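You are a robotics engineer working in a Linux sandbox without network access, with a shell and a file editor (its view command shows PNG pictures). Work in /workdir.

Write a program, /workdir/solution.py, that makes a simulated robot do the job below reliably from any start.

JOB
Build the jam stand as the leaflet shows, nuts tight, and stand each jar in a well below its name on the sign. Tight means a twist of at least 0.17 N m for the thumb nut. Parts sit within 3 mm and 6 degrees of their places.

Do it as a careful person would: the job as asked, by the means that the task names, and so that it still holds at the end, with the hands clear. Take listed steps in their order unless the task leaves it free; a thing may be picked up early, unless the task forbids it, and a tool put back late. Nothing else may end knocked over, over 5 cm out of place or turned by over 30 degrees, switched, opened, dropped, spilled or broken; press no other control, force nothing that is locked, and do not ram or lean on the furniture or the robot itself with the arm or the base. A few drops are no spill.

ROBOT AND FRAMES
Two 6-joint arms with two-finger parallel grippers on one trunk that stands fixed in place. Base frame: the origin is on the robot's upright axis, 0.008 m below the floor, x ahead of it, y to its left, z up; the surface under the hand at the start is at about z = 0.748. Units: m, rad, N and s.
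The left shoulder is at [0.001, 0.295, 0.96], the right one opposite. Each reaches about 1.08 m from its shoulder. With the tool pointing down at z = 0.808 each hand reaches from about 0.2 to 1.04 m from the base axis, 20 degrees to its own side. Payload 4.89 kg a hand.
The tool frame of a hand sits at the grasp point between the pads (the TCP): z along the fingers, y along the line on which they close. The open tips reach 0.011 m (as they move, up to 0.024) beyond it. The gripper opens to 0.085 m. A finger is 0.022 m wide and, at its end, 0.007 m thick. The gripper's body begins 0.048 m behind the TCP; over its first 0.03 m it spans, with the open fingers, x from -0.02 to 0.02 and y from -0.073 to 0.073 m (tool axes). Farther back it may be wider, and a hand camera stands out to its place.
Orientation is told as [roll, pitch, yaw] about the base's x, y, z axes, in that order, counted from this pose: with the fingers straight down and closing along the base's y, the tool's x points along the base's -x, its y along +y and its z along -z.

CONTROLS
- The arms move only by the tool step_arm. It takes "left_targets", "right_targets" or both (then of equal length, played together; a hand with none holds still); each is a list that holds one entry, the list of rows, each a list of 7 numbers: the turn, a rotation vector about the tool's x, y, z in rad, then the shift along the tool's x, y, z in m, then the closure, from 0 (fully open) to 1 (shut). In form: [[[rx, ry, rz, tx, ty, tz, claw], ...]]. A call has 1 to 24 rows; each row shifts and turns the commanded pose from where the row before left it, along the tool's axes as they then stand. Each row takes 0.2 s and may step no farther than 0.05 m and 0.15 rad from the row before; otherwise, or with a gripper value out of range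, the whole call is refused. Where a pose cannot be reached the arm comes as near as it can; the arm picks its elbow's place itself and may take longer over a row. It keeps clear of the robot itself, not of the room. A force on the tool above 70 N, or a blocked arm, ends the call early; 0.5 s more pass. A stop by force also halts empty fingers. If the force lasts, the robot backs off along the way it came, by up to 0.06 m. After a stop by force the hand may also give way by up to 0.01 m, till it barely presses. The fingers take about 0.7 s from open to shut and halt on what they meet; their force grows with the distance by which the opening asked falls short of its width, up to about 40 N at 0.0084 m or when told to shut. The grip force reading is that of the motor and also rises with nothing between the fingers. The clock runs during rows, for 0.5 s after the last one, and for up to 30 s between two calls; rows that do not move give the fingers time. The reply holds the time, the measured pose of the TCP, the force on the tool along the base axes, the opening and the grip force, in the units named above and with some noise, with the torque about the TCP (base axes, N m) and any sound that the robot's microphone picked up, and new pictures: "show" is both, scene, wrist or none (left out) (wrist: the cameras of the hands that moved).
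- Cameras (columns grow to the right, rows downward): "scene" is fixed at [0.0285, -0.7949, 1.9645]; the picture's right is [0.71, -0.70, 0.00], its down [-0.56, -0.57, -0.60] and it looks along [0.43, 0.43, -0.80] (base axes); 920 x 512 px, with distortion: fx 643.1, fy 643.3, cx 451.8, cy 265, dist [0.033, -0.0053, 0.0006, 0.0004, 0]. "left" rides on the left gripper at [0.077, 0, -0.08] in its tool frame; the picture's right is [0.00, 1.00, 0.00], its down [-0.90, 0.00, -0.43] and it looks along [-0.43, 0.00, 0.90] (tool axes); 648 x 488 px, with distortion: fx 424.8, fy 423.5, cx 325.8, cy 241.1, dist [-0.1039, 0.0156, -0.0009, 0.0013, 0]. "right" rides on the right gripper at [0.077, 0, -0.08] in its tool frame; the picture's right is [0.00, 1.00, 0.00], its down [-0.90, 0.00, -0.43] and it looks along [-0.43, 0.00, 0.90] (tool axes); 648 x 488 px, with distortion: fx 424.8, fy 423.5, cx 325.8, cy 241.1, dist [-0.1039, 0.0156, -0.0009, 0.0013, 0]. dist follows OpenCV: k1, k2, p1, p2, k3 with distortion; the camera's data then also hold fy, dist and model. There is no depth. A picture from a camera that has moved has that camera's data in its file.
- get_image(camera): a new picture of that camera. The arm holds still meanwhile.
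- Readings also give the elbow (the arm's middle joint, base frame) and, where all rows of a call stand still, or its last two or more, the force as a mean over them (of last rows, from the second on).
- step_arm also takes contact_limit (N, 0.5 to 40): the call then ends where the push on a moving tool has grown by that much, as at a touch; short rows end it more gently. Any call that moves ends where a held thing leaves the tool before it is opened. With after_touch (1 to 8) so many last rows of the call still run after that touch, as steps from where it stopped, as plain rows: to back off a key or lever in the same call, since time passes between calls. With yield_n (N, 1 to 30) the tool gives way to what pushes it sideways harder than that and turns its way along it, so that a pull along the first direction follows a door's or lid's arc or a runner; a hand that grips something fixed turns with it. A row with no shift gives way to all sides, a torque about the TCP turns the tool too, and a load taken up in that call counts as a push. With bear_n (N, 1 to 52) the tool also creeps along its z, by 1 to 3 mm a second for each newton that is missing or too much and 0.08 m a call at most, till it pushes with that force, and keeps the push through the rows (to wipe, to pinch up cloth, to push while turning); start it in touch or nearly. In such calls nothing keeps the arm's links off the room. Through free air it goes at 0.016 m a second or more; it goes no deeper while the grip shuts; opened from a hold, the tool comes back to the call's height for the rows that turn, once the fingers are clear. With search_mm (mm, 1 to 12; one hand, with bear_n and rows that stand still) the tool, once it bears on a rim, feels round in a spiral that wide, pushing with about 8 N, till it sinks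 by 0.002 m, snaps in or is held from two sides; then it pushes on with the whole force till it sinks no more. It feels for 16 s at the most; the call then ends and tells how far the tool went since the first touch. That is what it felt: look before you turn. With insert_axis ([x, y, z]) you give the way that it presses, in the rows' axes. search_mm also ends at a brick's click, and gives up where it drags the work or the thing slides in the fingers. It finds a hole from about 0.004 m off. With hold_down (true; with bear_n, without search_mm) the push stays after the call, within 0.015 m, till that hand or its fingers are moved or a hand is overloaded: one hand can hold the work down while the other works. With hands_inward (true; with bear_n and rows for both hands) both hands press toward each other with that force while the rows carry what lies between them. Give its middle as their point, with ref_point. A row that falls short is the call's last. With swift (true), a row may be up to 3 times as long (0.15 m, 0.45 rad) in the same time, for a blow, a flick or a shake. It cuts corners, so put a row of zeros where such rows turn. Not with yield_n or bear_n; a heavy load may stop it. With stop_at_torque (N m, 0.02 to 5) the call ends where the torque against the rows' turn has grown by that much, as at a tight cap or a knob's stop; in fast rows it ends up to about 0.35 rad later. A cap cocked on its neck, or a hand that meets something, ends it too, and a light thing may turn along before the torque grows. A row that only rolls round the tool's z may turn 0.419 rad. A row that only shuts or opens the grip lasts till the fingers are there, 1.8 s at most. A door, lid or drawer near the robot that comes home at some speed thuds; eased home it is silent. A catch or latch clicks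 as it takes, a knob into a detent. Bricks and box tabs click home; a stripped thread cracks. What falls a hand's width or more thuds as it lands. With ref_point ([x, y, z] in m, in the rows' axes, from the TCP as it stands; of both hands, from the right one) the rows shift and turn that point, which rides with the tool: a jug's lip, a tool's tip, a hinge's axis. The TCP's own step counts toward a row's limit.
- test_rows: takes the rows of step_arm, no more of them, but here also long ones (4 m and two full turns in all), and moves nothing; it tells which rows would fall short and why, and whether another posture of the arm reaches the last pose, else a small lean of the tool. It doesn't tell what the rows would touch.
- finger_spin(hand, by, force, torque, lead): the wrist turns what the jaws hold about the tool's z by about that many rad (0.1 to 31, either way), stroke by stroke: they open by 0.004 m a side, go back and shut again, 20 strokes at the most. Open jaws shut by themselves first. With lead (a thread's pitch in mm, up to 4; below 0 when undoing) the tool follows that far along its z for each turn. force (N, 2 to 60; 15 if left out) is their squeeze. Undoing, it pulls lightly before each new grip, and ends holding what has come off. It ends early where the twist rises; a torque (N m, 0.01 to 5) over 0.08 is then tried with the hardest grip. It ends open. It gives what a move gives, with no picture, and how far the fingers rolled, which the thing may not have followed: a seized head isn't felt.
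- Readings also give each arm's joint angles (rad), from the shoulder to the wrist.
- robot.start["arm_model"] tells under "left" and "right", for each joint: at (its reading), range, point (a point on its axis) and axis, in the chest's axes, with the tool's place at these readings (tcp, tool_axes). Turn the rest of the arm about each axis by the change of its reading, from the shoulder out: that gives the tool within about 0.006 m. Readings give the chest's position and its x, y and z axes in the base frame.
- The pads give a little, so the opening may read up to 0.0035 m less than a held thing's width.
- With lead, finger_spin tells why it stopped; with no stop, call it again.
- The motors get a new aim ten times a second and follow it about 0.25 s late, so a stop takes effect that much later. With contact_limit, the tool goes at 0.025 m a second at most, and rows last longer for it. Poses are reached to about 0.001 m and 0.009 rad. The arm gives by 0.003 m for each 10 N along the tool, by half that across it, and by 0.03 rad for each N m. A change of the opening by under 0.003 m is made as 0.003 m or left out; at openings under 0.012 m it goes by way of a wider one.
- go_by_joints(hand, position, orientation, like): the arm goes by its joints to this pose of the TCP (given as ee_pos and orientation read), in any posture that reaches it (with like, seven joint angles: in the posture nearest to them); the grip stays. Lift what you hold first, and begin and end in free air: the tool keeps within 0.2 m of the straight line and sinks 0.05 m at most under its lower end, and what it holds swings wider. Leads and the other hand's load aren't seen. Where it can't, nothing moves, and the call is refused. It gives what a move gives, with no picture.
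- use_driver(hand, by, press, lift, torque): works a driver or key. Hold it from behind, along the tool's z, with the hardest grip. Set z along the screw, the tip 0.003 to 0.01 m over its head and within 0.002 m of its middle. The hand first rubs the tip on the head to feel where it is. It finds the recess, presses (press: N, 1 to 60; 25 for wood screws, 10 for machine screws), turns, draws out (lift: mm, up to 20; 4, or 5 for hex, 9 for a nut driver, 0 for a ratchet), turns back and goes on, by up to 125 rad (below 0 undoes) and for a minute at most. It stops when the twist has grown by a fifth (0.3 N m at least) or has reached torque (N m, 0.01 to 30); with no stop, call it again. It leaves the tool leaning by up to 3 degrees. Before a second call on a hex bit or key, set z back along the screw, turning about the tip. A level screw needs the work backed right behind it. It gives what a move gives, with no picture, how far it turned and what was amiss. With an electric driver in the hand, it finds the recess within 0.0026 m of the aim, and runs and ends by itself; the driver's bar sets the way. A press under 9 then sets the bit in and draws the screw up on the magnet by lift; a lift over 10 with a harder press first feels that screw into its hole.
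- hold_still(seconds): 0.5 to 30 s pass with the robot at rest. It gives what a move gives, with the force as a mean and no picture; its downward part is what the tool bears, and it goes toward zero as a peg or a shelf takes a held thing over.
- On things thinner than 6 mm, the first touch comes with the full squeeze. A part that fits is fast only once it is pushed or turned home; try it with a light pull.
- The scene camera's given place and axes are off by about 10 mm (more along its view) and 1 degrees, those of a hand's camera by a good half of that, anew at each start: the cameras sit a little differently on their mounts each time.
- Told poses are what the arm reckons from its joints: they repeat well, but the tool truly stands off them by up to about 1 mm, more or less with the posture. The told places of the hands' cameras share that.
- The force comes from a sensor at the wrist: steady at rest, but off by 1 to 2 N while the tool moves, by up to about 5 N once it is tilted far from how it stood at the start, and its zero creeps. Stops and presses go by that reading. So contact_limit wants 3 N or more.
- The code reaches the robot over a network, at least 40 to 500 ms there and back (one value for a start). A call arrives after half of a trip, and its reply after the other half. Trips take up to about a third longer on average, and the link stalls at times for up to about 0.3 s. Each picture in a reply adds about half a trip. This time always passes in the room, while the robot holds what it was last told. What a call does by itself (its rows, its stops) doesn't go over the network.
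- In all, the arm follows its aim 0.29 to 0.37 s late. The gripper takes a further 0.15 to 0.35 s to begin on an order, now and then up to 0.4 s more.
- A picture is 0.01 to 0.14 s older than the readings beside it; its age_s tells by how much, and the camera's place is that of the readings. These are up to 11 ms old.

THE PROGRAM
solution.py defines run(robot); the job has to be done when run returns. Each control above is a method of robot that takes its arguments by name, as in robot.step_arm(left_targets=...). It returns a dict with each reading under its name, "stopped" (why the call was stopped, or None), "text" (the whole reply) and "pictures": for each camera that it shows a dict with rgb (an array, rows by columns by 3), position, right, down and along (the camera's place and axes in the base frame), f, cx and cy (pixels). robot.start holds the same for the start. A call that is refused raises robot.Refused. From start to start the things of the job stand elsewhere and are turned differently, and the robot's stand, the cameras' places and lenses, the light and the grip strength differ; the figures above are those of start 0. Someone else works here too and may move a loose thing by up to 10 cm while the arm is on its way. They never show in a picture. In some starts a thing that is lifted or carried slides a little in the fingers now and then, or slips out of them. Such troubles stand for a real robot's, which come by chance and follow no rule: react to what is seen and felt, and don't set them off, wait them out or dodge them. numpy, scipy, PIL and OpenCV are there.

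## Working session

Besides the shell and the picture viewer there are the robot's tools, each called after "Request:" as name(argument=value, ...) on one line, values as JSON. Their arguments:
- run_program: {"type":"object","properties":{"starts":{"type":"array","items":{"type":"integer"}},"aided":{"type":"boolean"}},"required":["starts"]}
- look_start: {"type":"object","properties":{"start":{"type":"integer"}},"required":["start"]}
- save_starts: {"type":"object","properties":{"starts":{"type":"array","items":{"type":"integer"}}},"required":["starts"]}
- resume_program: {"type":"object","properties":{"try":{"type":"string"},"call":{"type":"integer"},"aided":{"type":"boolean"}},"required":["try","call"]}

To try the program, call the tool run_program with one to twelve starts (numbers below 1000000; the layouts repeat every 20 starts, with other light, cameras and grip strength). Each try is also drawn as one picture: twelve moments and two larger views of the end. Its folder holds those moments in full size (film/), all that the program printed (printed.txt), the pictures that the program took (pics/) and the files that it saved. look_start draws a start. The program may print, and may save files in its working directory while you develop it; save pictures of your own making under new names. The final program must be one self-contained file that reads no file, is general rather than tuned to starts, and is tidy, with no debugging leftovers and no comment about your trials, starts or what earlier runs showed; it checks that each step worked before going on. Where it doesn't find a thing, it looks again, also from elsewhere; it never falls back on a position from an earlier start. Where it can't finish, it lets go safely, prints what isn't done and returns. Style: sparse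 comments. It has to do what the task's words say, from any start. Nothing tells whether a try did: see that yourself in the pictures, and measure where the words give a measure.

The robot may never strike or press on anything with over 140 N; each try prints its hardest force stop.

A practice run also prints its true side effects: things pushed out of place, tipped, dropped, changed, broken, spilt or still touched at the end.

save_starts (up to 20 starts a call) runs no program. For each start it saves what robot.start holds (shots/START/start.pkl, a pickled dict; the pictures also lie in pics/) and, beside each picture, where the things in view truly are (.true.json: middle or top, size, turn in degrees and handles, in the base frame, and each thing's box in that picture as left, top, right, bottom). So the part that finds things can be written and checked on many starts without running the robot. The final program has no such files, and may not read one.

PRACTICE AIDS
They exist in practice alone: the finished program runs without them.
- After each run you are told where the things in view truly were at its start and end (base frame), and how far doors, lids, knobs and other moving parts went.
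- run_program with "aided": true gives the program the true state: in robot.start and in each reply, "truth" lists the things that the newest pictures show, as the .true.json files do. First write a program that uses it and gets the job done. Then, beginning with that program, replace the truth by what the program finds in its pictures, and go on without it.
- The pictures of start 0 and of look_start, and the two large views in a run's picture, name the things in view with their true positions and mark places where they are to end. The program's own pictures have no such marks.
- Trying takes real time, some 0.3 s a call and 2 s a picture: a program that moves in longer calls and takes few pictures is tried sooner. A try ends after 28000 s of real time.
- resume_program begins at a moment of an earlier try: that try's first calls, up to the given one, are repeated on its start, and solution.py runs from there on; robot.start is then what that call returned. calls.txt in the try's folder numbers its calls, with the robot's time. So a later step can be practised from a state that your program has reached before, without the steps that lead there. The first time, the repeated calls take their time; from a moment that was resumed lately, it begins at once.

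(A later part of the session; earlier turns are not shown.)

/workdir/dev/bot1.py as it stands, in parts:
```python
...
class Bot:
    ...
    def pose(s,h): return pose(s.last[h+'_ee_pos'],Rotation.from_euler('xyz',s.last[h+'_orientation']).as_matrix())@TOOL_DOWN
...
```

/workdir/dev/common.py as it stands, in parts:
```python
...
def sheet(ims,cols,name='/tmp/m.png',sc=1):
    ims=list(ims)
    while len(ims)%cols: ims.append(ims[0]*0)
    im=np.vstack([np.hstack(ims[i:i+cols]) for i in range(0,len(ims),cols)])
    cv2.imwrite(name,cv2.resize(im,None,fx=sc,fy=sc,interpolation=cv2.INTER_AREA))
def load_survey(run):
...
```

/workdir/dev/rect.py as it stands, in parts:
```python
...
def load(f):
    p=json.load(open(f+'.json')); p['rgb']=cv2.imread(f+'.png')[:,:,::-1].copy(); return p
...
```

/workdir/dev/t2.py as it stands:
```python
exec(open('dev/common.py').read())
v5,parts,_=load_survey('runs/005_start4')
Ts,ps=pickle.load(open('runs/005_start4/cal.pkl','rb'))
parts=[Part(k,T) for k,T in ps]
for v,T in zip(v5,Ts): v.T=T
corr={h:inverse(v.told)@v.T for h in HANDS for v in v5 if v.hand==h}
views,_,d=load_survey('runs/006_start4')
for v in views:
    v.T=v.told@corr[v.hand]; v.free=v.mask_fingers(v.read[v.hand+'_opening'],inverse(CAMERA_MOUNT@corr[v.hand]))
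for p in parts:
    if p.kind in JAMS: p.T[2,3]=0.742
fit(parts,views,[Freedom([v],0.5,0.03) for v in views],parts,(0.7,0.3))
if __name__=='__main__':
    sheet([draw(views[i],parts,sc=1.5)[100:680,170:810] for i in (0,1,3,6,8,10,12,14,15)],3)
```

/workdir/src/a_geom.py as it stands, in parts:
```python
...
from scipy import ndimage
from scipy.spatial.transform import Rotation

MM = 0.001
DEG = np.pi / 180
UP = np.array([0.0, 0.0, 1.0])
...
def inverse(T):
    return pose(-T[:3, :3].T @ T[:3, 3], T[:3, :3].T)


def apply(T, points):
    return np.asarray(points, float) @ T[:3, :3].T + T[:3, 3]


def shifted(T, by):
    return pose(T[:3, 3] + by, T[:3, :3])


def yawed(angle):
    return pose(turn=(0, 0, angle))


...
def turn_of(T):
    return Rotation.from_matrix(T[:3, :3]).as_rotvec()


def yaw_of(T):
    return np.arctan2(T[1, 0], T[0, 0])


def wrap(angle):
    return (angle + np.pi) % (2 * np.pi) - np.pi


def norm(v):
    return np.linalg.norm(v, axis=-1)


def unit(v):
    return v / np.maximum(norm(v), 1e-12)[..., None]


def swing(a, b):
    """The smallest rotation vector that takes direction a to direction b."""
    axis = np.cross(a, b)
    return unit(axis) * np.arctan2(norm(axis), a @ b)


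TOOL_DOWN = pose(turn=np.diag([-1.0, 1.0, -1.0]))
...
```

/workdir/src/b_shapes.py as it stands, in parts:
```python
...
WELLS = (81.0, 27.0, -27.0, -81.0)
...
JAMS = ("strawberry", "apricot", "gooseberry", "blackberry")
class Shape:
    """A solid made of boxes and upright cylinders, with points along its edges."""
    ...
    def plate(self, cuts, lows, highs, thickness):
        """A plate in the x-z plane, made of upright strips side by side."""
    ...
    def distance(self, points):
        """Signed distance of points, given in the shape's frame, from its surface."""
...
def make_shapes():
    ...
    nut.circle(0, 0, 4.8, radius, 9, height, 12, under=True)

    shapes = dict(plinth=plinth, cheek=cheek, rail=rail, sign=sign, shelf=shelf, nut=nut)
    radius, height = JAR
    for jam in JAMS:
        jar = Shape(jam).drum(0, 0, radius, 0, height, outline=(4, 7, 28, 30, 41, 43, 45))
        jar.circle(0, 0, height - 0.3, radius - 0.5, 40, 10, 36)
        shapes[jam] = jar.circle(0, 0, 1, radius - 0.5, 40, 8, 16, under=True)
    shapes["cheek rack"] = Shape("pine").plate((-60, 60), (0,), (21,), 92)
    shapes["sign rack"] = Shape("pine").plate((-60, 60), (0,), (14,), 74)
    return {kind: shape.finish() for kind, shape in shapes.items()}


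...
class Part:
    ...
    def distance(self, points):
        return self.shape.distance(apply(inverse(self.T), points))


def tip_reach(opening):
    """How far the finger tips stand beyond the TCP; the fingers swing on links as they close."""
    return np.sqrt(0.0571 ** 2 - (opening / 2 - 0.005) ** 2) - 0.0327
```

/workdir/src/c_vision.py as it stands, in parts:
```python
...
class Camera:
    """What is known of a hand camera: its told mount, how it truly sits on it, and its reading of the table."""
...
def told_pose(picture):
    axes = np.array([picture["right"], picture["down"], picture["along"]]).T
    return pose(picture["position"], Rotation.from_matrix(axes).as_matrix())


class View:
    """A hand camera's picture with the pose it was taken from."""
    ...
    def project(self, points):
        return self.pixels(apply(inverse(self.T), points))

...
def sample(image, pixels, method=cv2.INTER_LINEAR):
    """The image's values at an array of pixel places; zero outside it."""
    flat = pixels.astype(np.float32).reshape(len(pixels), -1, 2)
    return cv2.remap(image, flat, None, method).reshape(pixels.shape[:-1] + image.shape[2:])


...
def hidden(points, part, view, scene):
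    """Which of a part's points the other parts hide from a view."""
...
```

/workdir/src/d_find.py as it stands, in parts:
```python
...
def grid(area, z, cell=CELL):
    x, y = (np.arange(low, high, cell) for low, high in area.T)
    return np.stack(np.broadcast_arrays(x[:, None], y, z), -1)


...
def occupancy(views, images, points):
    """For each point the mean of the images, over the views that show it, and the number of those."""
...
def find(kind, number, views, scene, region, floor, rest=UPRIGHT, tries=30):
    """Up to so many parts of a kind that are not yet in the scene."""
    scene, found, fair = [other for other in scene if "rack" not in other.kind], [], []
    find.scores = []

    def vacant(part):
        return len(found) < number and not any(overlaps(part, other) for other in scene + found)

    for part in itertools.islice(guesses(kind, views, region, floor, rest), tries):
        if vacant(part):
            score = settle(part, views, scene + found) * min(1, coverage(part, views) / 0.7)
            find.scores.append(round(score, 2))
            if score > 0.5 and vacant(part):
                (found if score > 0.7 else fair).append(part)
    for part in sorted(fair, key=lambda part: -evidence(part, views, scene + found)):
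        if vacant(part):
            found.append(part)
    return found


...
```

View /tmp/m.png

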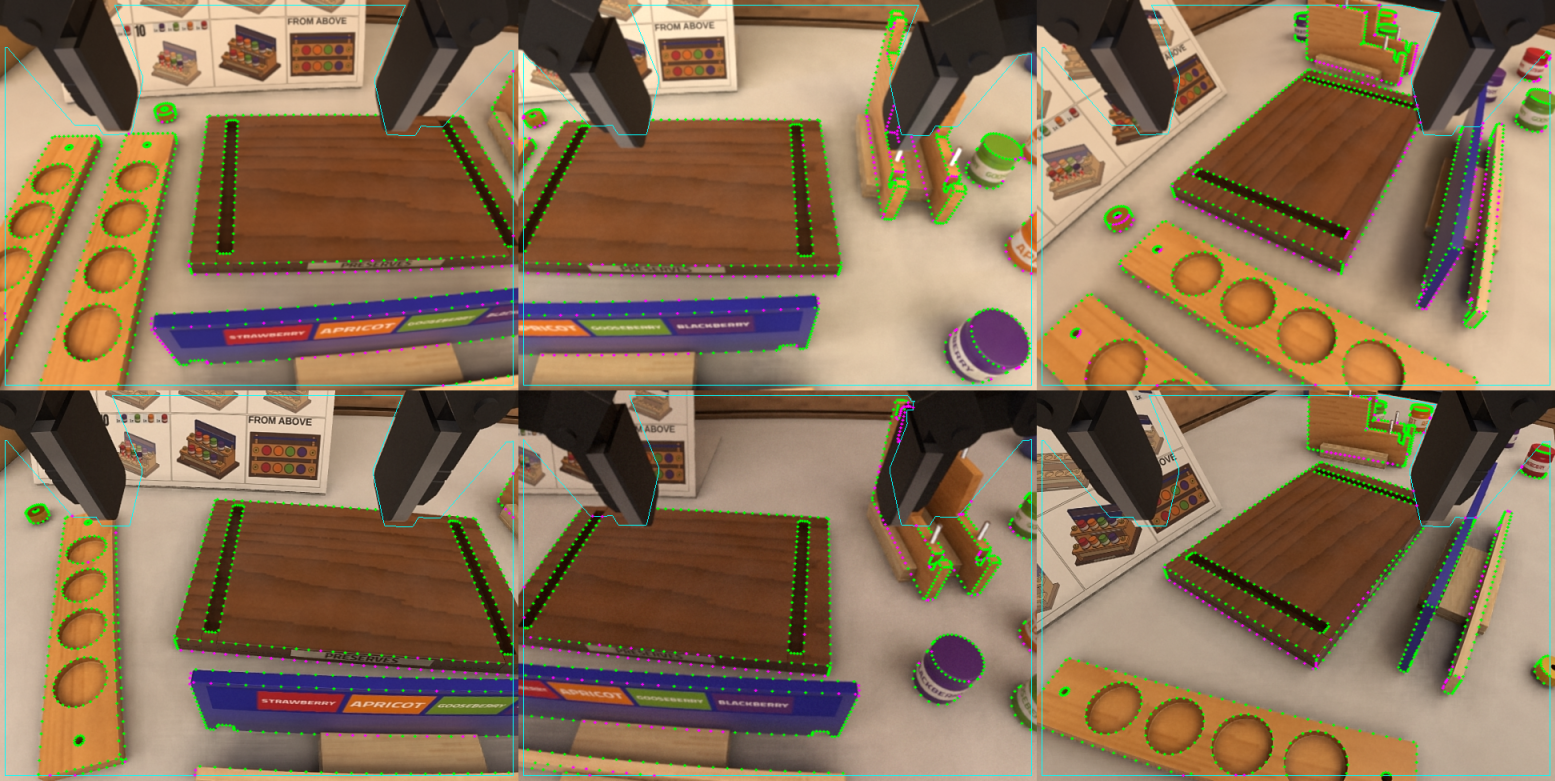

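```bash
cd /workdir && cat > dev/t7.py <<'E'
exec(open('dev/common.py').read())
ims=[]
def crop(v,c,r,lines,T,sc=6):
    at=v.project(c); x0,y0=(at-r).astype(int)
    M=np.array([[sc,0,-x0*sc],[0,sc,-y0*sc]],float); im=cv2.warpAffine(v.rgb[:,:,::-1],M,(2*r*sc,2*r*sc),flags=cv2.INTER_CUBIC)
    for l in lines:
        p=(v.project(apply(T,np.array(l)*MM))-(x0,y0))*sc; cv2.polylines(im,[(p*16).astype('i4')],False,(0,255,0),1,cv2.LINE_AA,4)
    return im[::-1,::-1]
for run,idx,kind in(('runs/008_start26',(13,17),'sign'),('runs/008_start14',(13,),'sign'),('runs/008_start26',(17,),'cheek'),('runs/008_start17',(18,17),'cheek')):
    views,_,_=load_survey(run); Ts,ps=pickle.load(open(run+'/cal.pkl','rb')); scene=[Part(k,T) for k,T in ps]
    for v,T in zip(views,Ts): v.T=T
    s=[p for p in scene if p.kind==kind]
    if kind=='sign': T=s[0].T@pose((0,0.02,-0.005)); H=15; w=5; W=35; P=20
    else: T=s[0].T.copy(); T[:3,3]=np.mean([p.T[:3,3] for p in s],0)-0.005*UP; H=21; w=7; W=46; P=27
    prof=[(-W,0),(-W,H),(-P-w,H),(-P-w,5),(-P+w,5),(-P+w,H),(P-w,H),(P-w,5),(P+w,5),(P+w,H),(W,H),(W,0)]
    L=[[(x,y,z) for y,z in prof] for x in(-60,60)]
    for i in idx: ims.append(crop(views[i],T[:3,3],75,L,T,4))
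sheet(ims,3,sc=1)
E
python dev/t7.py
```

```text
(no output)
```

View /tmp/m.png

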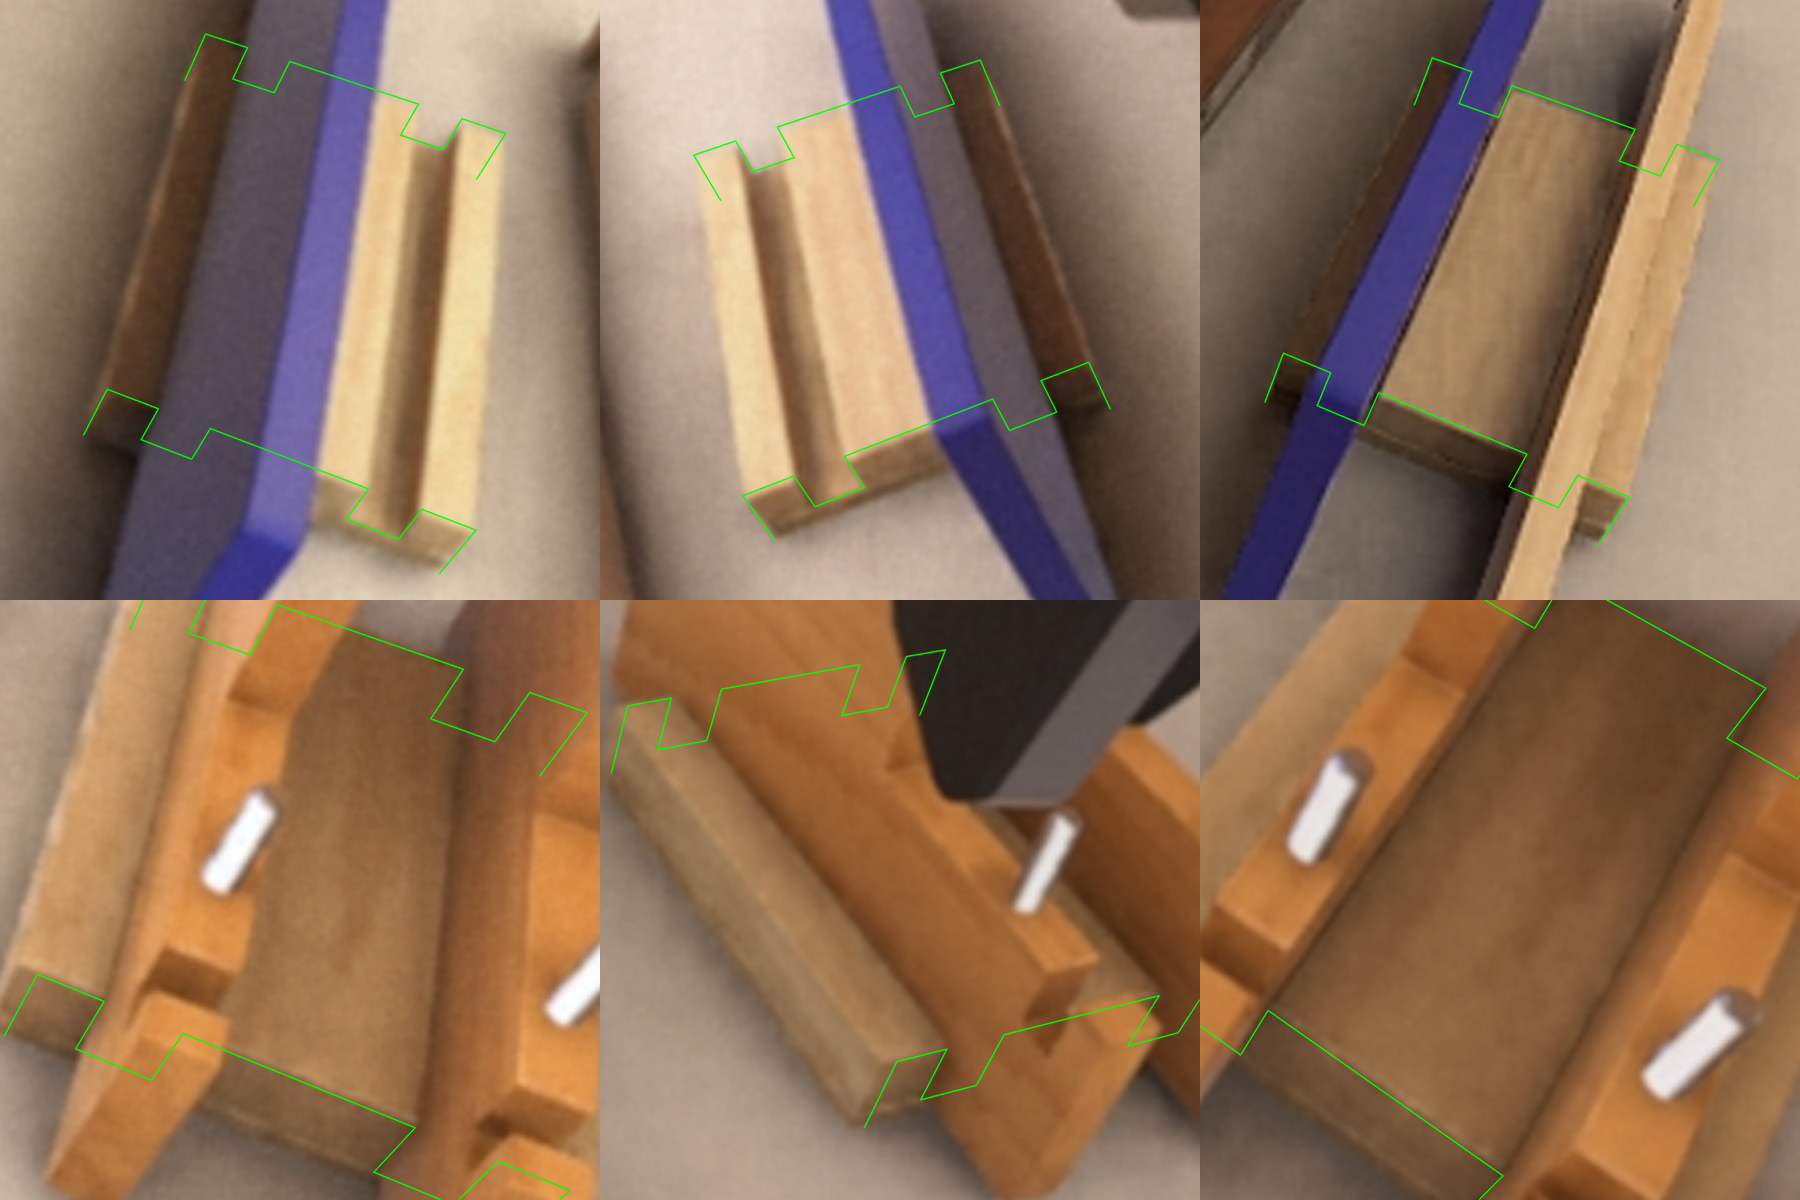

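```bash
cd /workdir && python - <<'E'
import pickle,numpy as np
for s in (0,7,13):
    d=pickle.load(open(f'shots/{s}/start.pkl','rb'))
    if s==0: print(d['arm_model']['left']); print({k:v for k,v in d['pictures']['left'].items() if k!='rgb'}); print([k for k in d])
    print(d['chest position'],d['chest axes'],d['left_ee_pos'],d['right_ee_pos'],d['left_orientation'])
P=np.array([[*pickle.load(open(f'shots/{s}/start.pkl','rb'))['left_ee_pos'],*pickle.load(open(f'shots/{s}/start.pkl','rb'))['right_ee_pos']] for s in range(20)]);print(P.min(0),P.max(0))
E
cat dev/t3.py | head -60; ls runs/007_start1 runs/006_start4; head -c 3000 runs/007_start1/printed.txt
```

```text
{'at': [0.43912, 0.2974, 0.0, 1.37375, 1.67098, 1.57045, 0.43878], 'range': [[-2.96706, 2.96706], [-1.65806, 1.95477], [0.0, 0.0], [0.03491, 2.86234], [-1.15192, 4.76475], [-2.96706, 2.96706], [-3.05433, 3.05433]], 'point': [[0.06, 0.42, 0.0], [0.0013, 0.2951, 0.0], [0.0013, 0.2951, 0.0], [0.1698, 0.3607, 0.4063], [0.5228, 0.1949, 0.3671], [0.4688, 0.0799, 0.3671], [0.5592, 0.0374, 0.267]], 'axis': [[0.0, 0.0, -1.0], [0.4252, 0.9051, 0.0], [0.0, 0.0, 0.0], [0.4252, 0.9051, 0.0], [-0.4252, -0.9051, 0.0], [0.9051, -0.4252, -0.0003], [0.0004, 0.0001, 1.0]], 'slides': [False, False, False, False, False, False, False], 'tcp': [0.5592, 0.0374, 0.125], 'tool_axes': [[-1.0, 0.0005, 0.0004], [0.0005, 1.0, -0.0001], [-0.0004, -0.0001, -1.0]]}
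{'position': array([0.4816, 0.0376, 1.1653]), 'right': array([3.0e-04, 1.0e+00, 1.3e-03]), 'down': array([ 9.030e-01, -8.000e-04,  4.296e-01]), 'along': array([ 0.4296,  0.001 , -0.903 ]), 'f': 424.8, 'cx': 325.8, 'cy': 241.1, 'fy': 423.5, 'dist': array([-0.1039,  0.0156, -0.0009,  0.0013,  0.    ]), 'model': 'radial', 'age_s': 0.028}
['stopped', 'text', 'time', 'left_ee_pos', 'left_orientation', 'left_contact_force', 'left_moment', 'left_opening', 'left_grip_force', 'left_joint angles', 'left_elbow', 'right_ee_pos', 'right_orientation', 'right_contact_force', 'right_moment', 'right_opening', 'right_grip_force', 'right_joint angles', 'right_elbow', 'chest position', 'chest axes', 'pictures', 'arm_model']
[-0.0001, 0.0001, 0.96] [[1.0, -0.0003, 0.0], [0.0003, 1.0, 0.0], [0.0, 0.0, 1.0]] [0.5593, 0.0373, 1.0849] [0.5863, -0.4062, 1.0255] [0.0, 0.0, 0.0]
[0.0, -0.0, 0.9598] [[1.0, -0.0002, 0.0], [0.0002, 1.0, 0.0], [0.0, 0.0, 1.0]] [0.598, 0.1265, 1.0069] [0.5308, -0.3459, 1.0424] [0.0, 0.0, -0.001]
[-0.0001, 0.0001, 0.96] [[1.0, -0.0003, 0.0], [0.0003, 1.0, 0.0], [0.0, 0.0, 1.0]] [0.6107, 0.167, 1.0421] [0.645, -0.3081, 1.0253] [0.0, -0.002, -0.002]
[ 0.5161 -0.0042  0.9826  0.5057 -0.5334  0.9823] [ 0.6856  0.4199  1.0904  0.7079 -0.129   1.0957]
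__name__='x'
exec(open('dev/t2.py').read())
views=views[:16]+[v for v in v5 if v.tag=='close']
parts=[p for p in parts if not (p.kind=='strawberry' and p.T[0,3]<0.7)]
fit(parts,views,[Freedom([v],0.3,0.03) for v in views]+[Freedom([p],(1,1,0.01 if p.kind in JAMS else 0.3),(.01,.01,1)) for p in parts],parts,(0.3,0.3))
def groups(sh):
    r=sh.rims; g=[0]
    for i in range(1,len(r)):
        same_line=np.allclose(r[i,3:],r[i-1,3:]) and norm(np.cross(r[i,:3]-r[i-1,:3],r[i,3:6]))<1e-9
        same_circ=np.allclose(r[i,[2,6,7,8,12,13]],r[i-1,[2,6,7,8,12,13]]) and 0.5<r[i,3:6]@r[i-1,3:6]<0.9999 and norm(r[i,:3]-r[i-1,:3])<0.012
        g.append(g[-1]+(not(same_line or same_circ)))
    return np.array(g)
for kind in ['plinth','cheek','rail','sign','shelf','nut','gooseberry','blackberry']:
    sh=SHAPES[kind]; g=groups(sh); A={}
    for e in read_edges([p for p in parts if p.kind==kind],views,parts,0.002):
        if np.median(norm(e.slope))<1200: continue
        miss,clear=e.match(2); sl=e.slope@e.part.T[:3,:3]
        for i,m,c,s in zip(e.index,miss,clear,sl):
            if i>=0 and c>0.3: A.setdefault(g[i],[]).append([s@sh.rims[i,6:9]*MM,s@sh.rims[i,9:12]*MM,s[0]*MM,m])
    print(kind)
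    out=[]
    for k,a in sorted(A.items()):
        a=np.array(a); r=sh.rims[g==k]; circ=not np.allclose(r[0,3:6],r[-1,3:6])
        X=a[:,:3 if circ else 2]; w=np.ones(len(a))
        for it in range(8):
            H=X.T@(X*w[:,None])+0.3*np.eye(X.shape[1]); x=np.linalg.solve(H,X.T@(w*a[:,3])); w=1/(1+((X@x-a[:,3])/0.6)**2)**2
        sd=np.sqrt(np.diag(np.linalg.inv(H)))*0.5; c=r[:,:3].mean(0)/MM
        if circ: out.append('circ x%.1f z%.1f r%.2f'%(c[0]+x[2],c[2]+x[0]*r[0,8],norm(r[0,:2]/MM+x[1]*r[0,9:11]-c[:2])))
        else:
            s=''
            for j,f in enumerate((r[0,6:9],r[0,9:12])):
                ax=abs(f).argmax(); s+='xyz'[ax]+'%.0f'%c[ax]+('>%.1f '%(c[ax]+x[j]*f[ax]) if sd[j]<0.2 else ' ')
            if '>' in s: out.append(s)
    print(' | '.join(out))
# rectified side views of studs / notches
def rect(v,T,O,U,V,ur,vr,res=0.1):
    us=np.arange(ur[0],ur[1],res); vs=np.arange(vr[1],vr[0],-res)
    g=apply(T,(np.array(O)+us[None,:,None]*np.array(U)+vs[:,None,None]*np.array(V))*MM)
    im=sample(v.rgb,v.project(g),cv2.INTER_CUBIC)[:,:,::-1].copy()
    for u in np.arange(np.ceil(ur[0]/5),ur[1]/5)*5:
        x=int(round((u-ur[0])/res)); im[::6,x]=255; cv2.putText(im,'%d'%u,(x+1,10),0,0.35,(0,255,255))
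    for w in np.arange(np.ceil(vr[0]/5),vr[1]/5)*5:
        y=min(len(vs)-1,int(round((vr[1]-w)/res))); im[y,::6]=255; cv2.putText(im,'%d'%w,(1,y-1),0,0.35,(0,255,255))
    return im
ch=[p for p in parts if p.kind=='cheek'][0]; nut=[p for p in parts if p.kind=='nut'][0]; sh=[p for p in parts if p.kind=='shelf'][0]; pl=parts[0]
X,Y,Z=np.eye(3)
ims=[rect(views[0],ch.T,(0,0,0),X,Z,(-80,-35),(42,82)),rect(views[1],ch.T,(0,0,0),X,Z,(0,45),(92,132)),
 rect(views[10],pose(nut.T[:3,3]),(-12.3,0,0),-Y,Z,(-22.5,22.5),(-8,32)),rect(views[12],sh.T,(-81+22,0,0),-Y,Z,(-22.5,22.5),(-15,25)),
 cv2.convertScaleAbs(rect(views[15],pl.T,(-90.7,-130,0),Y,Z,(-22.5,22.5),(-5,35)),alpha=4),rect(views[0],ch.T,(0,-23,0),X,Z,(-80,-35),(-15,25))]
sheet(ims,3)
runs/006_start4:
calls.txt
film
film.png
log.pkl
pics
printed.txt
solution.py

runs/007_start1:
calls.txt
film
film.png
log.txt
pics
printed.txt
solution.py
```

```bash
cd /workdir && python - <<'E'
s=open('src/b_shapes.py').read()
s=s.replace('''    shapes["cheek rack"] = Shape("pine").plate((-60, 60), (0,), (21,), 92)
    shapes["sign rack"] = Shape("pine").plate((-60, 60), (0,), (14,), 74)
''','''    shapes["cheek rack"] = Shape("pine").plate((-60, 60), (0,), (21,), 40)
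    shapes["sign rack"] = Shape("pine").plate((-60, 60), (0,), (15,), 70)
''')
s=s[:s.index('def tip_reach')].rstrip()+'\n'
open('src/b_shapes.py','w').write(s)
s=open('src/d_find.py').read()
s=s.replace("    find.scores = []\n","").replace("            find.scores.append(round(score, 2))\n","            note('  find', kind, part.middle, round(score, 2))\n")
s+='''

def clutter_points(views, scene, region, floor):
    """Places over the table that no view shows as plain and empty, away from the known parts."""
    images = []
    for view in views:
        hsv = view.hsv()
        busy = cv2.morphologyEx(hsv[..., 2], cv2.MORPH_GRADIENT, np.ones((3, 3))) > 0.2
        marked = ((busy | (hsv[..., 1] > 0.28)) & (view.free > 0)).astype(np.uint8)
        images.append(255 * cv2.morphologyEx(marked, cv2.MORPH_CLOSE, np.ones((31, 31))))
    area = np.array([region.min(0), region.max(0) + (0.1, 0)])
    places = np.vstack([grid(area, floor + z, 0.015) for z in np.arange(0.02, 0.28, 0.02)])
    share, count = occupancy(views, images, places)
    points = places[(share > 0.9) & (count >= 2)]
    return points[np.min([part.distance(points) for part in scene], 0) > 0.06]


def face_colours(part, views, scene, points, outward):
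    """The median colour of each of some points on a face, over the views that look onto it; NaN if none does."""
    points, outward = apply(part.T, np.asarray(points) * MM), part.T[:3, :3] @ outward
    colours = [np.full(points.shape, np.nan)]
    for view in views:
        at = view.project(points)
        seen = (unit(view.eye - points) @ outward > 0.3) & (sample(view.free, at, cv2.INTER_NEAREST) > 0)
        seen &= ~hidden(points, part, view, scene)
        colours.append(np.where(seen[:, None], sample(view.smooth, at) / view.camera.white, np.nan))
    return np.ma.median(np.ma.masked_invalid(colours), 0).filled(np.nan)


def shows_label(plinth, views, scene):
    """Whether the plinth's front carries the pale label; None if that side was not seen."""
    across = np.linspace(-140, 140, 57)
    points = [(-100, y, z) for z in (6, 10, 14) for y in across]
    blue = face_colours(plinth, views, scene, points, (-1, 0, 0))[:, 2].reshape(3, -1)
    middle, ends = (b[~np.isnan(b)] for b in (blue[:, abs(across) < 55], blue[:, abs(across) > 80]))
    if min(len(middle), len(ends)) < 10:
        return None
    note('  label', np.percentile(middle, 75) / np.percentile(ends, 75))
    return np.percentile(middle, 75) > 1.6 * np.percentile(ends, 75)


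def read_sign(sign, views, scene):
    """The jams in the order of the wells, from the colours of their name plates; None if they don't show."""
    points = [(x + dx, 4, z) for x in WELLS for dx in np.linspace(-22, 22, 9) for z in np.linspace(50, 76, 8)]
    rgb = np.nan_to_num(face_colours(sign, views, scene, points, (0, 1, 0))).astype(np.float32)
    hue, saturation, _ = cv2.split(cv2.cvtColor(rgb.reshape(4, -1, 3), cv2.COLOR_RGB2HSV))
    votes = {jam: ((abs(wrap((hue - np.mean(COLOURS[jam][0])) * DEG)) < 17 * DEG) & (saturation > 0.25)).mean(1)
             for jam in JAMS}
    order = max(itertools.permutations(JAMS), key=lambda jams: sum(votes[jam][i] for i, jam in enumerate(jams)))
    note('  sign', order, np.array([votes[j] for j in order]).round(2).tolist())
    return order if sum(votes[jam][i] > 0.12 for i, jam in enumerate(order)) >= 3 else None
'''
open('src/d_find.py','w').write(s)
s=open('src/a_geom.py').read()
s=s.replace("from scipy.spatial.transform","from scipy.spatial import KDTree\nfrom scipy.spatial.transform")
open('src/a_geom.py','w').write(s)
E
cat > src/bb_body.py <<'E'


# ---------------------------------------------------------------- the robot's own body

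SIDE = dict(left=1, right=-1)
OPEN = 0.085
FULL_STRETCH = 0.807
FULL_ROLL = 169 * DEG


def tip_reach(opening):
    """How far the finger tips stand beyond the TCP; the fingers swing on links as they close."""
    return np.sqrt(0.0571 ** 2 - (opening / 2 - 0.005) ** 2) - 0.0327


def hand_spheres(opening):
    """Centres in the tool frame and radii of spheres that fill the fingers, the hand and its camera."""
    half, tip = opening / 2 / MM, tip_reach(opening) / MM
    shut = 1 - opening / OPEN
    finger = [(x, half + 3.5, tip - 3.2, 3.8) for x in (-7.8, 0, 7.8)]
    finger += [(x, half + 10.5, tip - back, 4.7) for x in (-7, 0, 7) for back in (12, 20, 28, 36)]
    knee, hip = np.array([half + 24, tip - 52]), np.array([60 - 7 * shut, -87 + 24 * shut])
    finger += [(x, *p, 7) for x in (-7, 7) for p in (knee + (-8, 8), *np.linspace(knee, hip, 5))]
    finger += [(x, 0.5 * half + 11, -54, 10) for x in (-10, 10)]
    spheres = [(x, side * y, z, r) for x, y, z, r in finger for side in (-1, 1)]
    spheres += [(0, y, -83, 22) for y in (-25, 0, 25)] + [(0, 0, -z, 42) for z in range(120, 290, 32)]
    spheres += [(83, y, -94, 17) for y in (-10, 10)] + [(62, 0, -122, 20)]
    return np.array(spheres) * MM


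class Posture:
    """How an arm stands for each of a stack of tool poses."""

    def __init__(self, hand, poses):
        self.poses, side = np.asarray(poses), SIDE[hand]
        self.shoulder = np.array([0.06, side * 0.42, 0.96])
        x, z = self.poses[..., :3, 0], self.poses[..., :3, 2]
        wrist = self.poses[..., :3, 3] - 0.242 * z - self.shoulder
        self.pan = np.arctan2(wrist[..., 1], wrist[..., 0])
        self.pan += side * np.arcsin(np.minimum(0.134 / norm(wrist[..., :2]), 1))
        self.ahead = np.stack([np.cos(self.pan), np.sin(self.pan), 0 * self.pan], -1)
        self.outward = side * np.cross(UP, self.ahead)
        self.link = side * unit(np.cross(z, self.outward))
        self.joint = wrist - 0.1 * self.link
        self.stretch = np.hypot((self.joint * self.ahead).sum(-1), self.joint[..., 2])
        self.roll = np.arctan2((x * np.cross(z, self.link)).sum(-1), -(x * self.link).sum(-1))
        self.possible = (self.stretch < FULL_STRETCH) & ((self.joint * self.ahead).sum(-1) > 0.2)
        self.possible &= (abs(self.roll) < FULL_ROLL) & (abs((z * self.outward).sum(-1)) < 0.8)

    def spheres(self, opening):
        """Centres and radii of spheres that fill the hand, the wrist and the forearm."""
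        hand = hand_spheres(opening)
        centres = hand[:, :3] @ self.poses[..., :3, :3].swapaxes(-1, -2) + self.poses[..., None, :3, 3]
        bend = np.arccos(np.clip((self.stretch ** 2 + 0.392 ** 2 - 0.425 ** 2) / (2 * 0.392 * self.stretch), -1, 1))
        slope = (bend - np.arcsin(self.joint[..., 2] / self.stretch))[..., None]
        back = UP * np.sin(slope) - self.ahead * np.cos(slope)
        offsets = [0.05 * self.link, -0.02 * self.link] + [d * self.outward for d in (0.05, 0.1, 0.15)]
        offsets += [0.127 * self.outward + d * back for d in np.arange(0.06, 0.4, 0.06)]
        arm = np.stack(offsets, -2) + (self.shoulder + self.joint)[..., None, :]
        return np.concatenate([centres, arm], -2), np.r_[hand[:, 3], np.full(len(offsets), 0.048)]


def within_reach(hand, T):
    """The pose, drawn toward the shoulder if the arm cannot stretch so far."""
    for _ in range(3):
        posture = Posture(hand, T)
        T = shifted(T, -posture.ahead * max(0, posture.stretch - FULL_STRETCH - 0.002))
    return T


def between(hand, A, B, shares):
    """Poses on the way from A to B; the wrist rolls the way round that its stop leaves free."""
    ends = []
    for T in (A, B):
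        lean, posture = swing(-UP, T[:3, 2]), Posture(hand, T)
        spin, unwound = yaw_of(pose(turn=-lean) @ T @ TOOL_DOWN), posture.pan + posture.roll
        ends.append(np.r_[T[:3, 3], lean, unwound + wrap(spin - unwound)])
    steps = ends[0] + np.outer(shares, ends[1] - ends[0])
    return [pose(step[:3], step[3:6]) @ yawed(step[6]) @ TOOL_DOWN for step in steps]


def gaps_to(parts, centres, radii, far=0.06):
    """For each sphere the gap to the nearest of the parts, up to far."""
    flat, sizes = centres.reshape(-1, 3), np.broadcast_to(radii, centres.shape[:-1]).ravel()
    gaps = np.full(len(flat), far)
    for part in parts:
        local = apply(inverse(part.T), flat)
        near = np.ones(len(flat), bool)
        for axis in range(3):
            near &= abs(local[:, axis]) < part.shape.high[axis] + sizes + far
        gaps[near] = np.minimum(gaps[near], part.shape.distance(local[near]) - sizes[near])
    return gaps.reshape(centres.shape[:-1])
E
cat > src/e_arm.py <<'E'


# ---------------------------------------------------------------- moving an arm

class Trouble(Exception):
    """A step did not go as planned; it may be tried again."""


class Arm:
    def __init__(self, robot, hand):
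        self.robot, self.hand, self.side, self.reply = robot, hand, SIDE[hand], robot.start
        self.camera = Camera(inverse(self.T) @ told_pose(robot.start["pictures"][hand]))
        self.home = pose((0.45, self.side * 0.6, 1.1)) @ TOOL_DOWN
        self.claw = 0.0
        self.load = self.grip = None

    def read(self, name):
        return np.array(self.reply[f"{self.hand}_{name}"], float)

    @property
    def T(self):
        return pose(self.read("ee_pos"), Rotation.from_euler("xyz", self.read("orientation")).as_matrix()) @ TOOL_DOWN

    @property
    def opening(self):
        return float(self.read("opening"))

    def accept(self, reply):
        """Takes in a reply's readings, and notices when the load has gone."""
        self.reply = reply
        if self.load:
            self.load.T = self.T @ inverse(self.grip)
            if self.opening < 2 * self.load.shape.high[1] - 0.0048:
                kind, self.load = self.load.kind, None
                raise Trouble(f"the {kind} is not in the fingers")
        return reply["stopped"]

    def play(self, poses, rest=1, **options):
        """Runs one row for each pose; returns why the arm was stopped, if it was."""
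        poses = [self.T, *poses]
        steps = [inverse(A) @ B for A, B in zip(poses, poses[1:])] + [np.eye(4)] * rest
        rows = [[*map(float, turn_of(step)), *map(float, step[:3, 3]), self.claw] for step in steps]
        for first in range(0, len(rows), 24):
            if self.accept(self.robot.step_arm(**{f"{self.hand}_targets": [rows[first:first + 24]]}, **options)):
                break
        return self.reply["stopped"]

    def line(self, A, B, step=0.04):
        """Poses from A to B, one a row, that set off and arrive gently."""
        rough = between(self.hand, A, B, (0, 0.1))
        turn = 10 * norm(turn_of(inverse(rough[0]) @ rough[1]))
        count = int(np.ceil(max(norm(B[:3, 3] - A[:3, 3]) / step, turn / 0.125, 0.1)))
        shares = np.r_[0.3, 0.95:count - 0.1, count - 0.02, count] / count if count > 1 else (1,)
        if count > 1:
            shares = np.cumsum(np.r_[0.4, np.ones(count - 1), 0.45, 0.15]) / count
        return [within_reach(self.hand, T) for T in between(self.hand, A, B, shares)]

    def slide(self, T, step=0.02, **options):
        return self.play(self.line(self.T, T, step), **options)

    def feel(self, T, limit=4, step=0.004):
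        """Goes slowly in a straight line and stops at a touch."""
        return self.slide(T, step, contact_limit=limit)

    def set_fingers(self, opening):
        self.claw = float(np.clip(1 - opening / OPEN, 0, 1))
        self.play([], rest=2)

    def look(self):
        picture = self.robot.get_image(camera=self.hand)["pictures"][self.hand]
        return View(picture, self.camera, self.opening)

    def spheres(self):
        return Posture(self.hand, self.T).spheres(self.opening)
E
python - <<'E'
s=open('/workdir/src/e_arm.py').read()
s=s.replace('''        shares = np.r_[0.3, 0.95:count - 0.1, count - 0.02, count] / count if count > 1 else (1,)
        if count > 1:
            shares = np.cumsum(np.r_[0.4, np.ones(count - 1), 0.45, 0.15]) / count
''','''        shares = np.cumsum(np.r_[0.4, np.ones(count - 1), 0.45, 0.15]) / count if count > 1 else (1,)
''')
open('/workdir/src/e_arm.py','w').write(s)
E
head -c 2500 runs/007_start1/log.txt; sed -n '/^def run/,$p' runs/007_start1/solution.py
```

```text
ramp x 0.0 y 0.0 yaw 0.0: -0.1 -0.3 0.5 | -3 1 -3
ramp x 0.3 y 0.1 yaw 1.5: -0.1 -0.3 0.5 | -3 1 -3
ramp x 0.6 y 0.2 yaw 3.0: 0.8 0.2 0.4 | -3 1 -3
ramp x 0.9 y 0.3 yaw 4.5: 0.8 0.2 0.4 | -3 1 6
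ramp x 1.2 y 0.4 yaw 6.0: 0.8 0.2 0.4 | -3 1 6
ramp x 1.5 y 0.5 yaw 7.5: 1.3 -0.5 0.3 | -3 1 6
ramp x 1.8 y 0.6 yaw 9.0: 2.3 0.2 0.5 | -3 1 6
ramp x 2.1 y 0.7 yaw 10.5: 2.3 0.2 0.5 | -3 1 6
ramp x 2.4 y 0.8 yaw 12.0: 2.3 0.2 0.5 | -3 1 14
ramp x 2.7 y 0.9 yaw 13.5: 3.0 0.6 0.4 | -3 1 14
ramp x 3.0 y 1.0 yaw 15.0: 3.0 0.6 0.4 | -3 1 14
ramp x 3.3 y 1.1 yaw 16.5: 3.0 0.6 0.4 | -3 1 14
ramp x 3.6 y 1.2 yaw 18.0: 3.6 1.2 0.7 | -3 1 14
ramp x 3.9 y 1.3 yaw 19.5: 3.6 1.2 0.6 | -3 1 14
ramp x 4.2 y 1.4 yaw 21.0: 4.2 0.4 0.5 | -3 0 23
ramp x 4.5 y 1.5 yaw 22.5: 4.2 0.5 0.5 | -3 0 23
kick x 0.0 y 0.0 yaw 0.0: -0.3 -0.4 0.1 | -3 1 4
kick x 0.2 y 0.1 yaw 1.5: -0.2 -0.5 0.3 | -3 1 4
kick x 0.4 y 0.2 yaw 3.0: 0.1 -0.2 0.5 | -3 1 4
kick x 0.6 y 0.3 yaw 4.5: 0.7 -0.1 0.3 | -3 1 2
kick x 0.8 y 0.4 yaw 6.0: 0.7 -0.1 0.2 | -2 -1 7
kick x 1.0 y 0.5 yaw 7.5: 1.0 0.2 0.4 | -2 -1 7
kick x 1.2 y 0.6 yaw 9.0: 0.9 0.1 0.2 | -2 -1 11
kick x 1.4 y 0.7 yaw 10.5: 1.2 0.1 0.9 | -3 -2 11
kick x 1.6 y 0.8 yaw 12.0: 1.1 -0.1 0.0 | -3 -2 9
kick x 1.8 y 0.9 yaw 13.5: 1.6 0.1 0.5 | 2 1 13
big x 0.0 y 0.0 yaw 0.0: -0.7 -0.9 -0.2 | 3 -1 4
big x 0.2 y 0.1 yaw 1.5: 0.1 -0.4 0.4 | 1 -2 -0
big x 0.4 y 0.2 yaw 3.0: 0.0 -0.5 0.4 | 1 -2 4
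big x 0.6 y 0.3 yaw 4.5: 0.3 -0.4 -0.1 | 1 -2 7
big x 0.8 y 0.4 yaw 6.0: 0.3 -0.4 -0.1 | 1 -1 11
big x 1.0 y 0.5 yaw 7.5: 1.1 -0.1 0.2 | 2 -3 9
big x 1.2 y 0.6 yaw 9.0: 0.9 -0.2 0.3 | -2 -1 11
big x 1.4 y 0.7 yaw 10.5: 0.9 -0.2 0.3 | -2 -0 14
big x 1.6 y 0.8 yaw 12.0: 0.9 -0.3 0.3 | -2 -1 14
big x 1.8 y 0.9 yaw 13.5: 1.7 0.6 0.4 | -2 -1 14
lim x 0.0 y 0.0 yaw 0.0: -0.5 -0.1 0.4 | -2 -1 6
lim x 0.2 y 0.1 yaw 1.5: -0.5 -0.2 0.5 | -2 -1 6
lim x 0.4 y 0.2 yaw 3.0: -0.4 -0.2 0.5 | -2 -1 6
lim x 0.6 y 0.3 yaw 4.5: -0.4 -0.3 0.5 | -2 -1 6
lim x 0.8 y 0.4 yaw 6.0: 0.6 0.1 0.2 | -2 -1 6
lim x 1.0 y 0.5 yaw 7.5: 0.6 0.0 0.3 | -2 -1 6
lim x 1.2 y 0.6 yaw 9.0: 0.8 0.0 0.3 | -2 -1 6
lim x 1.4 y 0.7 yaw 10.5: 0.8 0.0 0.3 | -1 -1 15
def run(robot):
    b=Bot(robot); h='left'; f=open('log.txt','w')
    T0=pose((0.75,0.3,0.95),(0,0,0.6))@TOOL_DOWN
    b.move({h:T0})
    def go(Ts,**kw):
        rows=[]
        for T in Ts:
            D=inverse(b.cmd[h])@T; b.cmd[h]=T; rows.append([*map(float,turn_of(D)),*map(float,D[:3,3]),0])
        b.last=robot.step_arm(left_targets=[rows+[[0]*7]],**kw)
        P=b.pose(h); return np.r_[(P[:3,3]-T0[:3,3])*1000,turn_of(P@inverse(T0))*1000]
    def at(p,r=(0,0,0)): return pose(T0[:3,3]+np.array(p)*MM,pose(turn=np.array(r)*MM)[:3,:3]@T0[:3,:3])
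    def pr(tag,v): print(tag,' '.join('%.1f'%x for x in v[:3]),'|',' '.join('%.0f'%x for x in v[3:]),file=f)
    for i in range(16): pr('ramp x %.1f y %.1f yaw %.1f:'%(0.3*i,0.1*i,1.5*i),go([at((0.3*i,0.1*i,0),(0,0,1.5*i))]))
    for i in range(10): pr('kick x %.1f y %.1f yaw %.1f:'%(0.2*i,0.1*i,1.5*i),go([at((0.2*i+1.4,0.1*i+1.4,1.4),(0,0,1.5*i+13))]*2+[at((0.2*i,0.1*i,0),(0,0,1.5*i))]))
    for i in range(10): pr('big x %.1f y %.1f yaw %.1f:'%(0.2*i,0.1*i,1.5*i),go([at((0.2*i,0.1*i,10),(0,0,1.5*i+40))]*2+[at((0.2*i,0.1*i,0),(0,0,1.5*i))]))
    for i in range(8): pr('lim x %.1f y %.1f yaw %.1f:'%(0.2*i,0.1*i,1.5*i),go([at((0.2*i,0.1*i,4),(0,0,1.5*i))]*2+[at((0.2*i,0.1*i,0),(0,0,1.5*i))],contact_limit=10))
    f.close()
```

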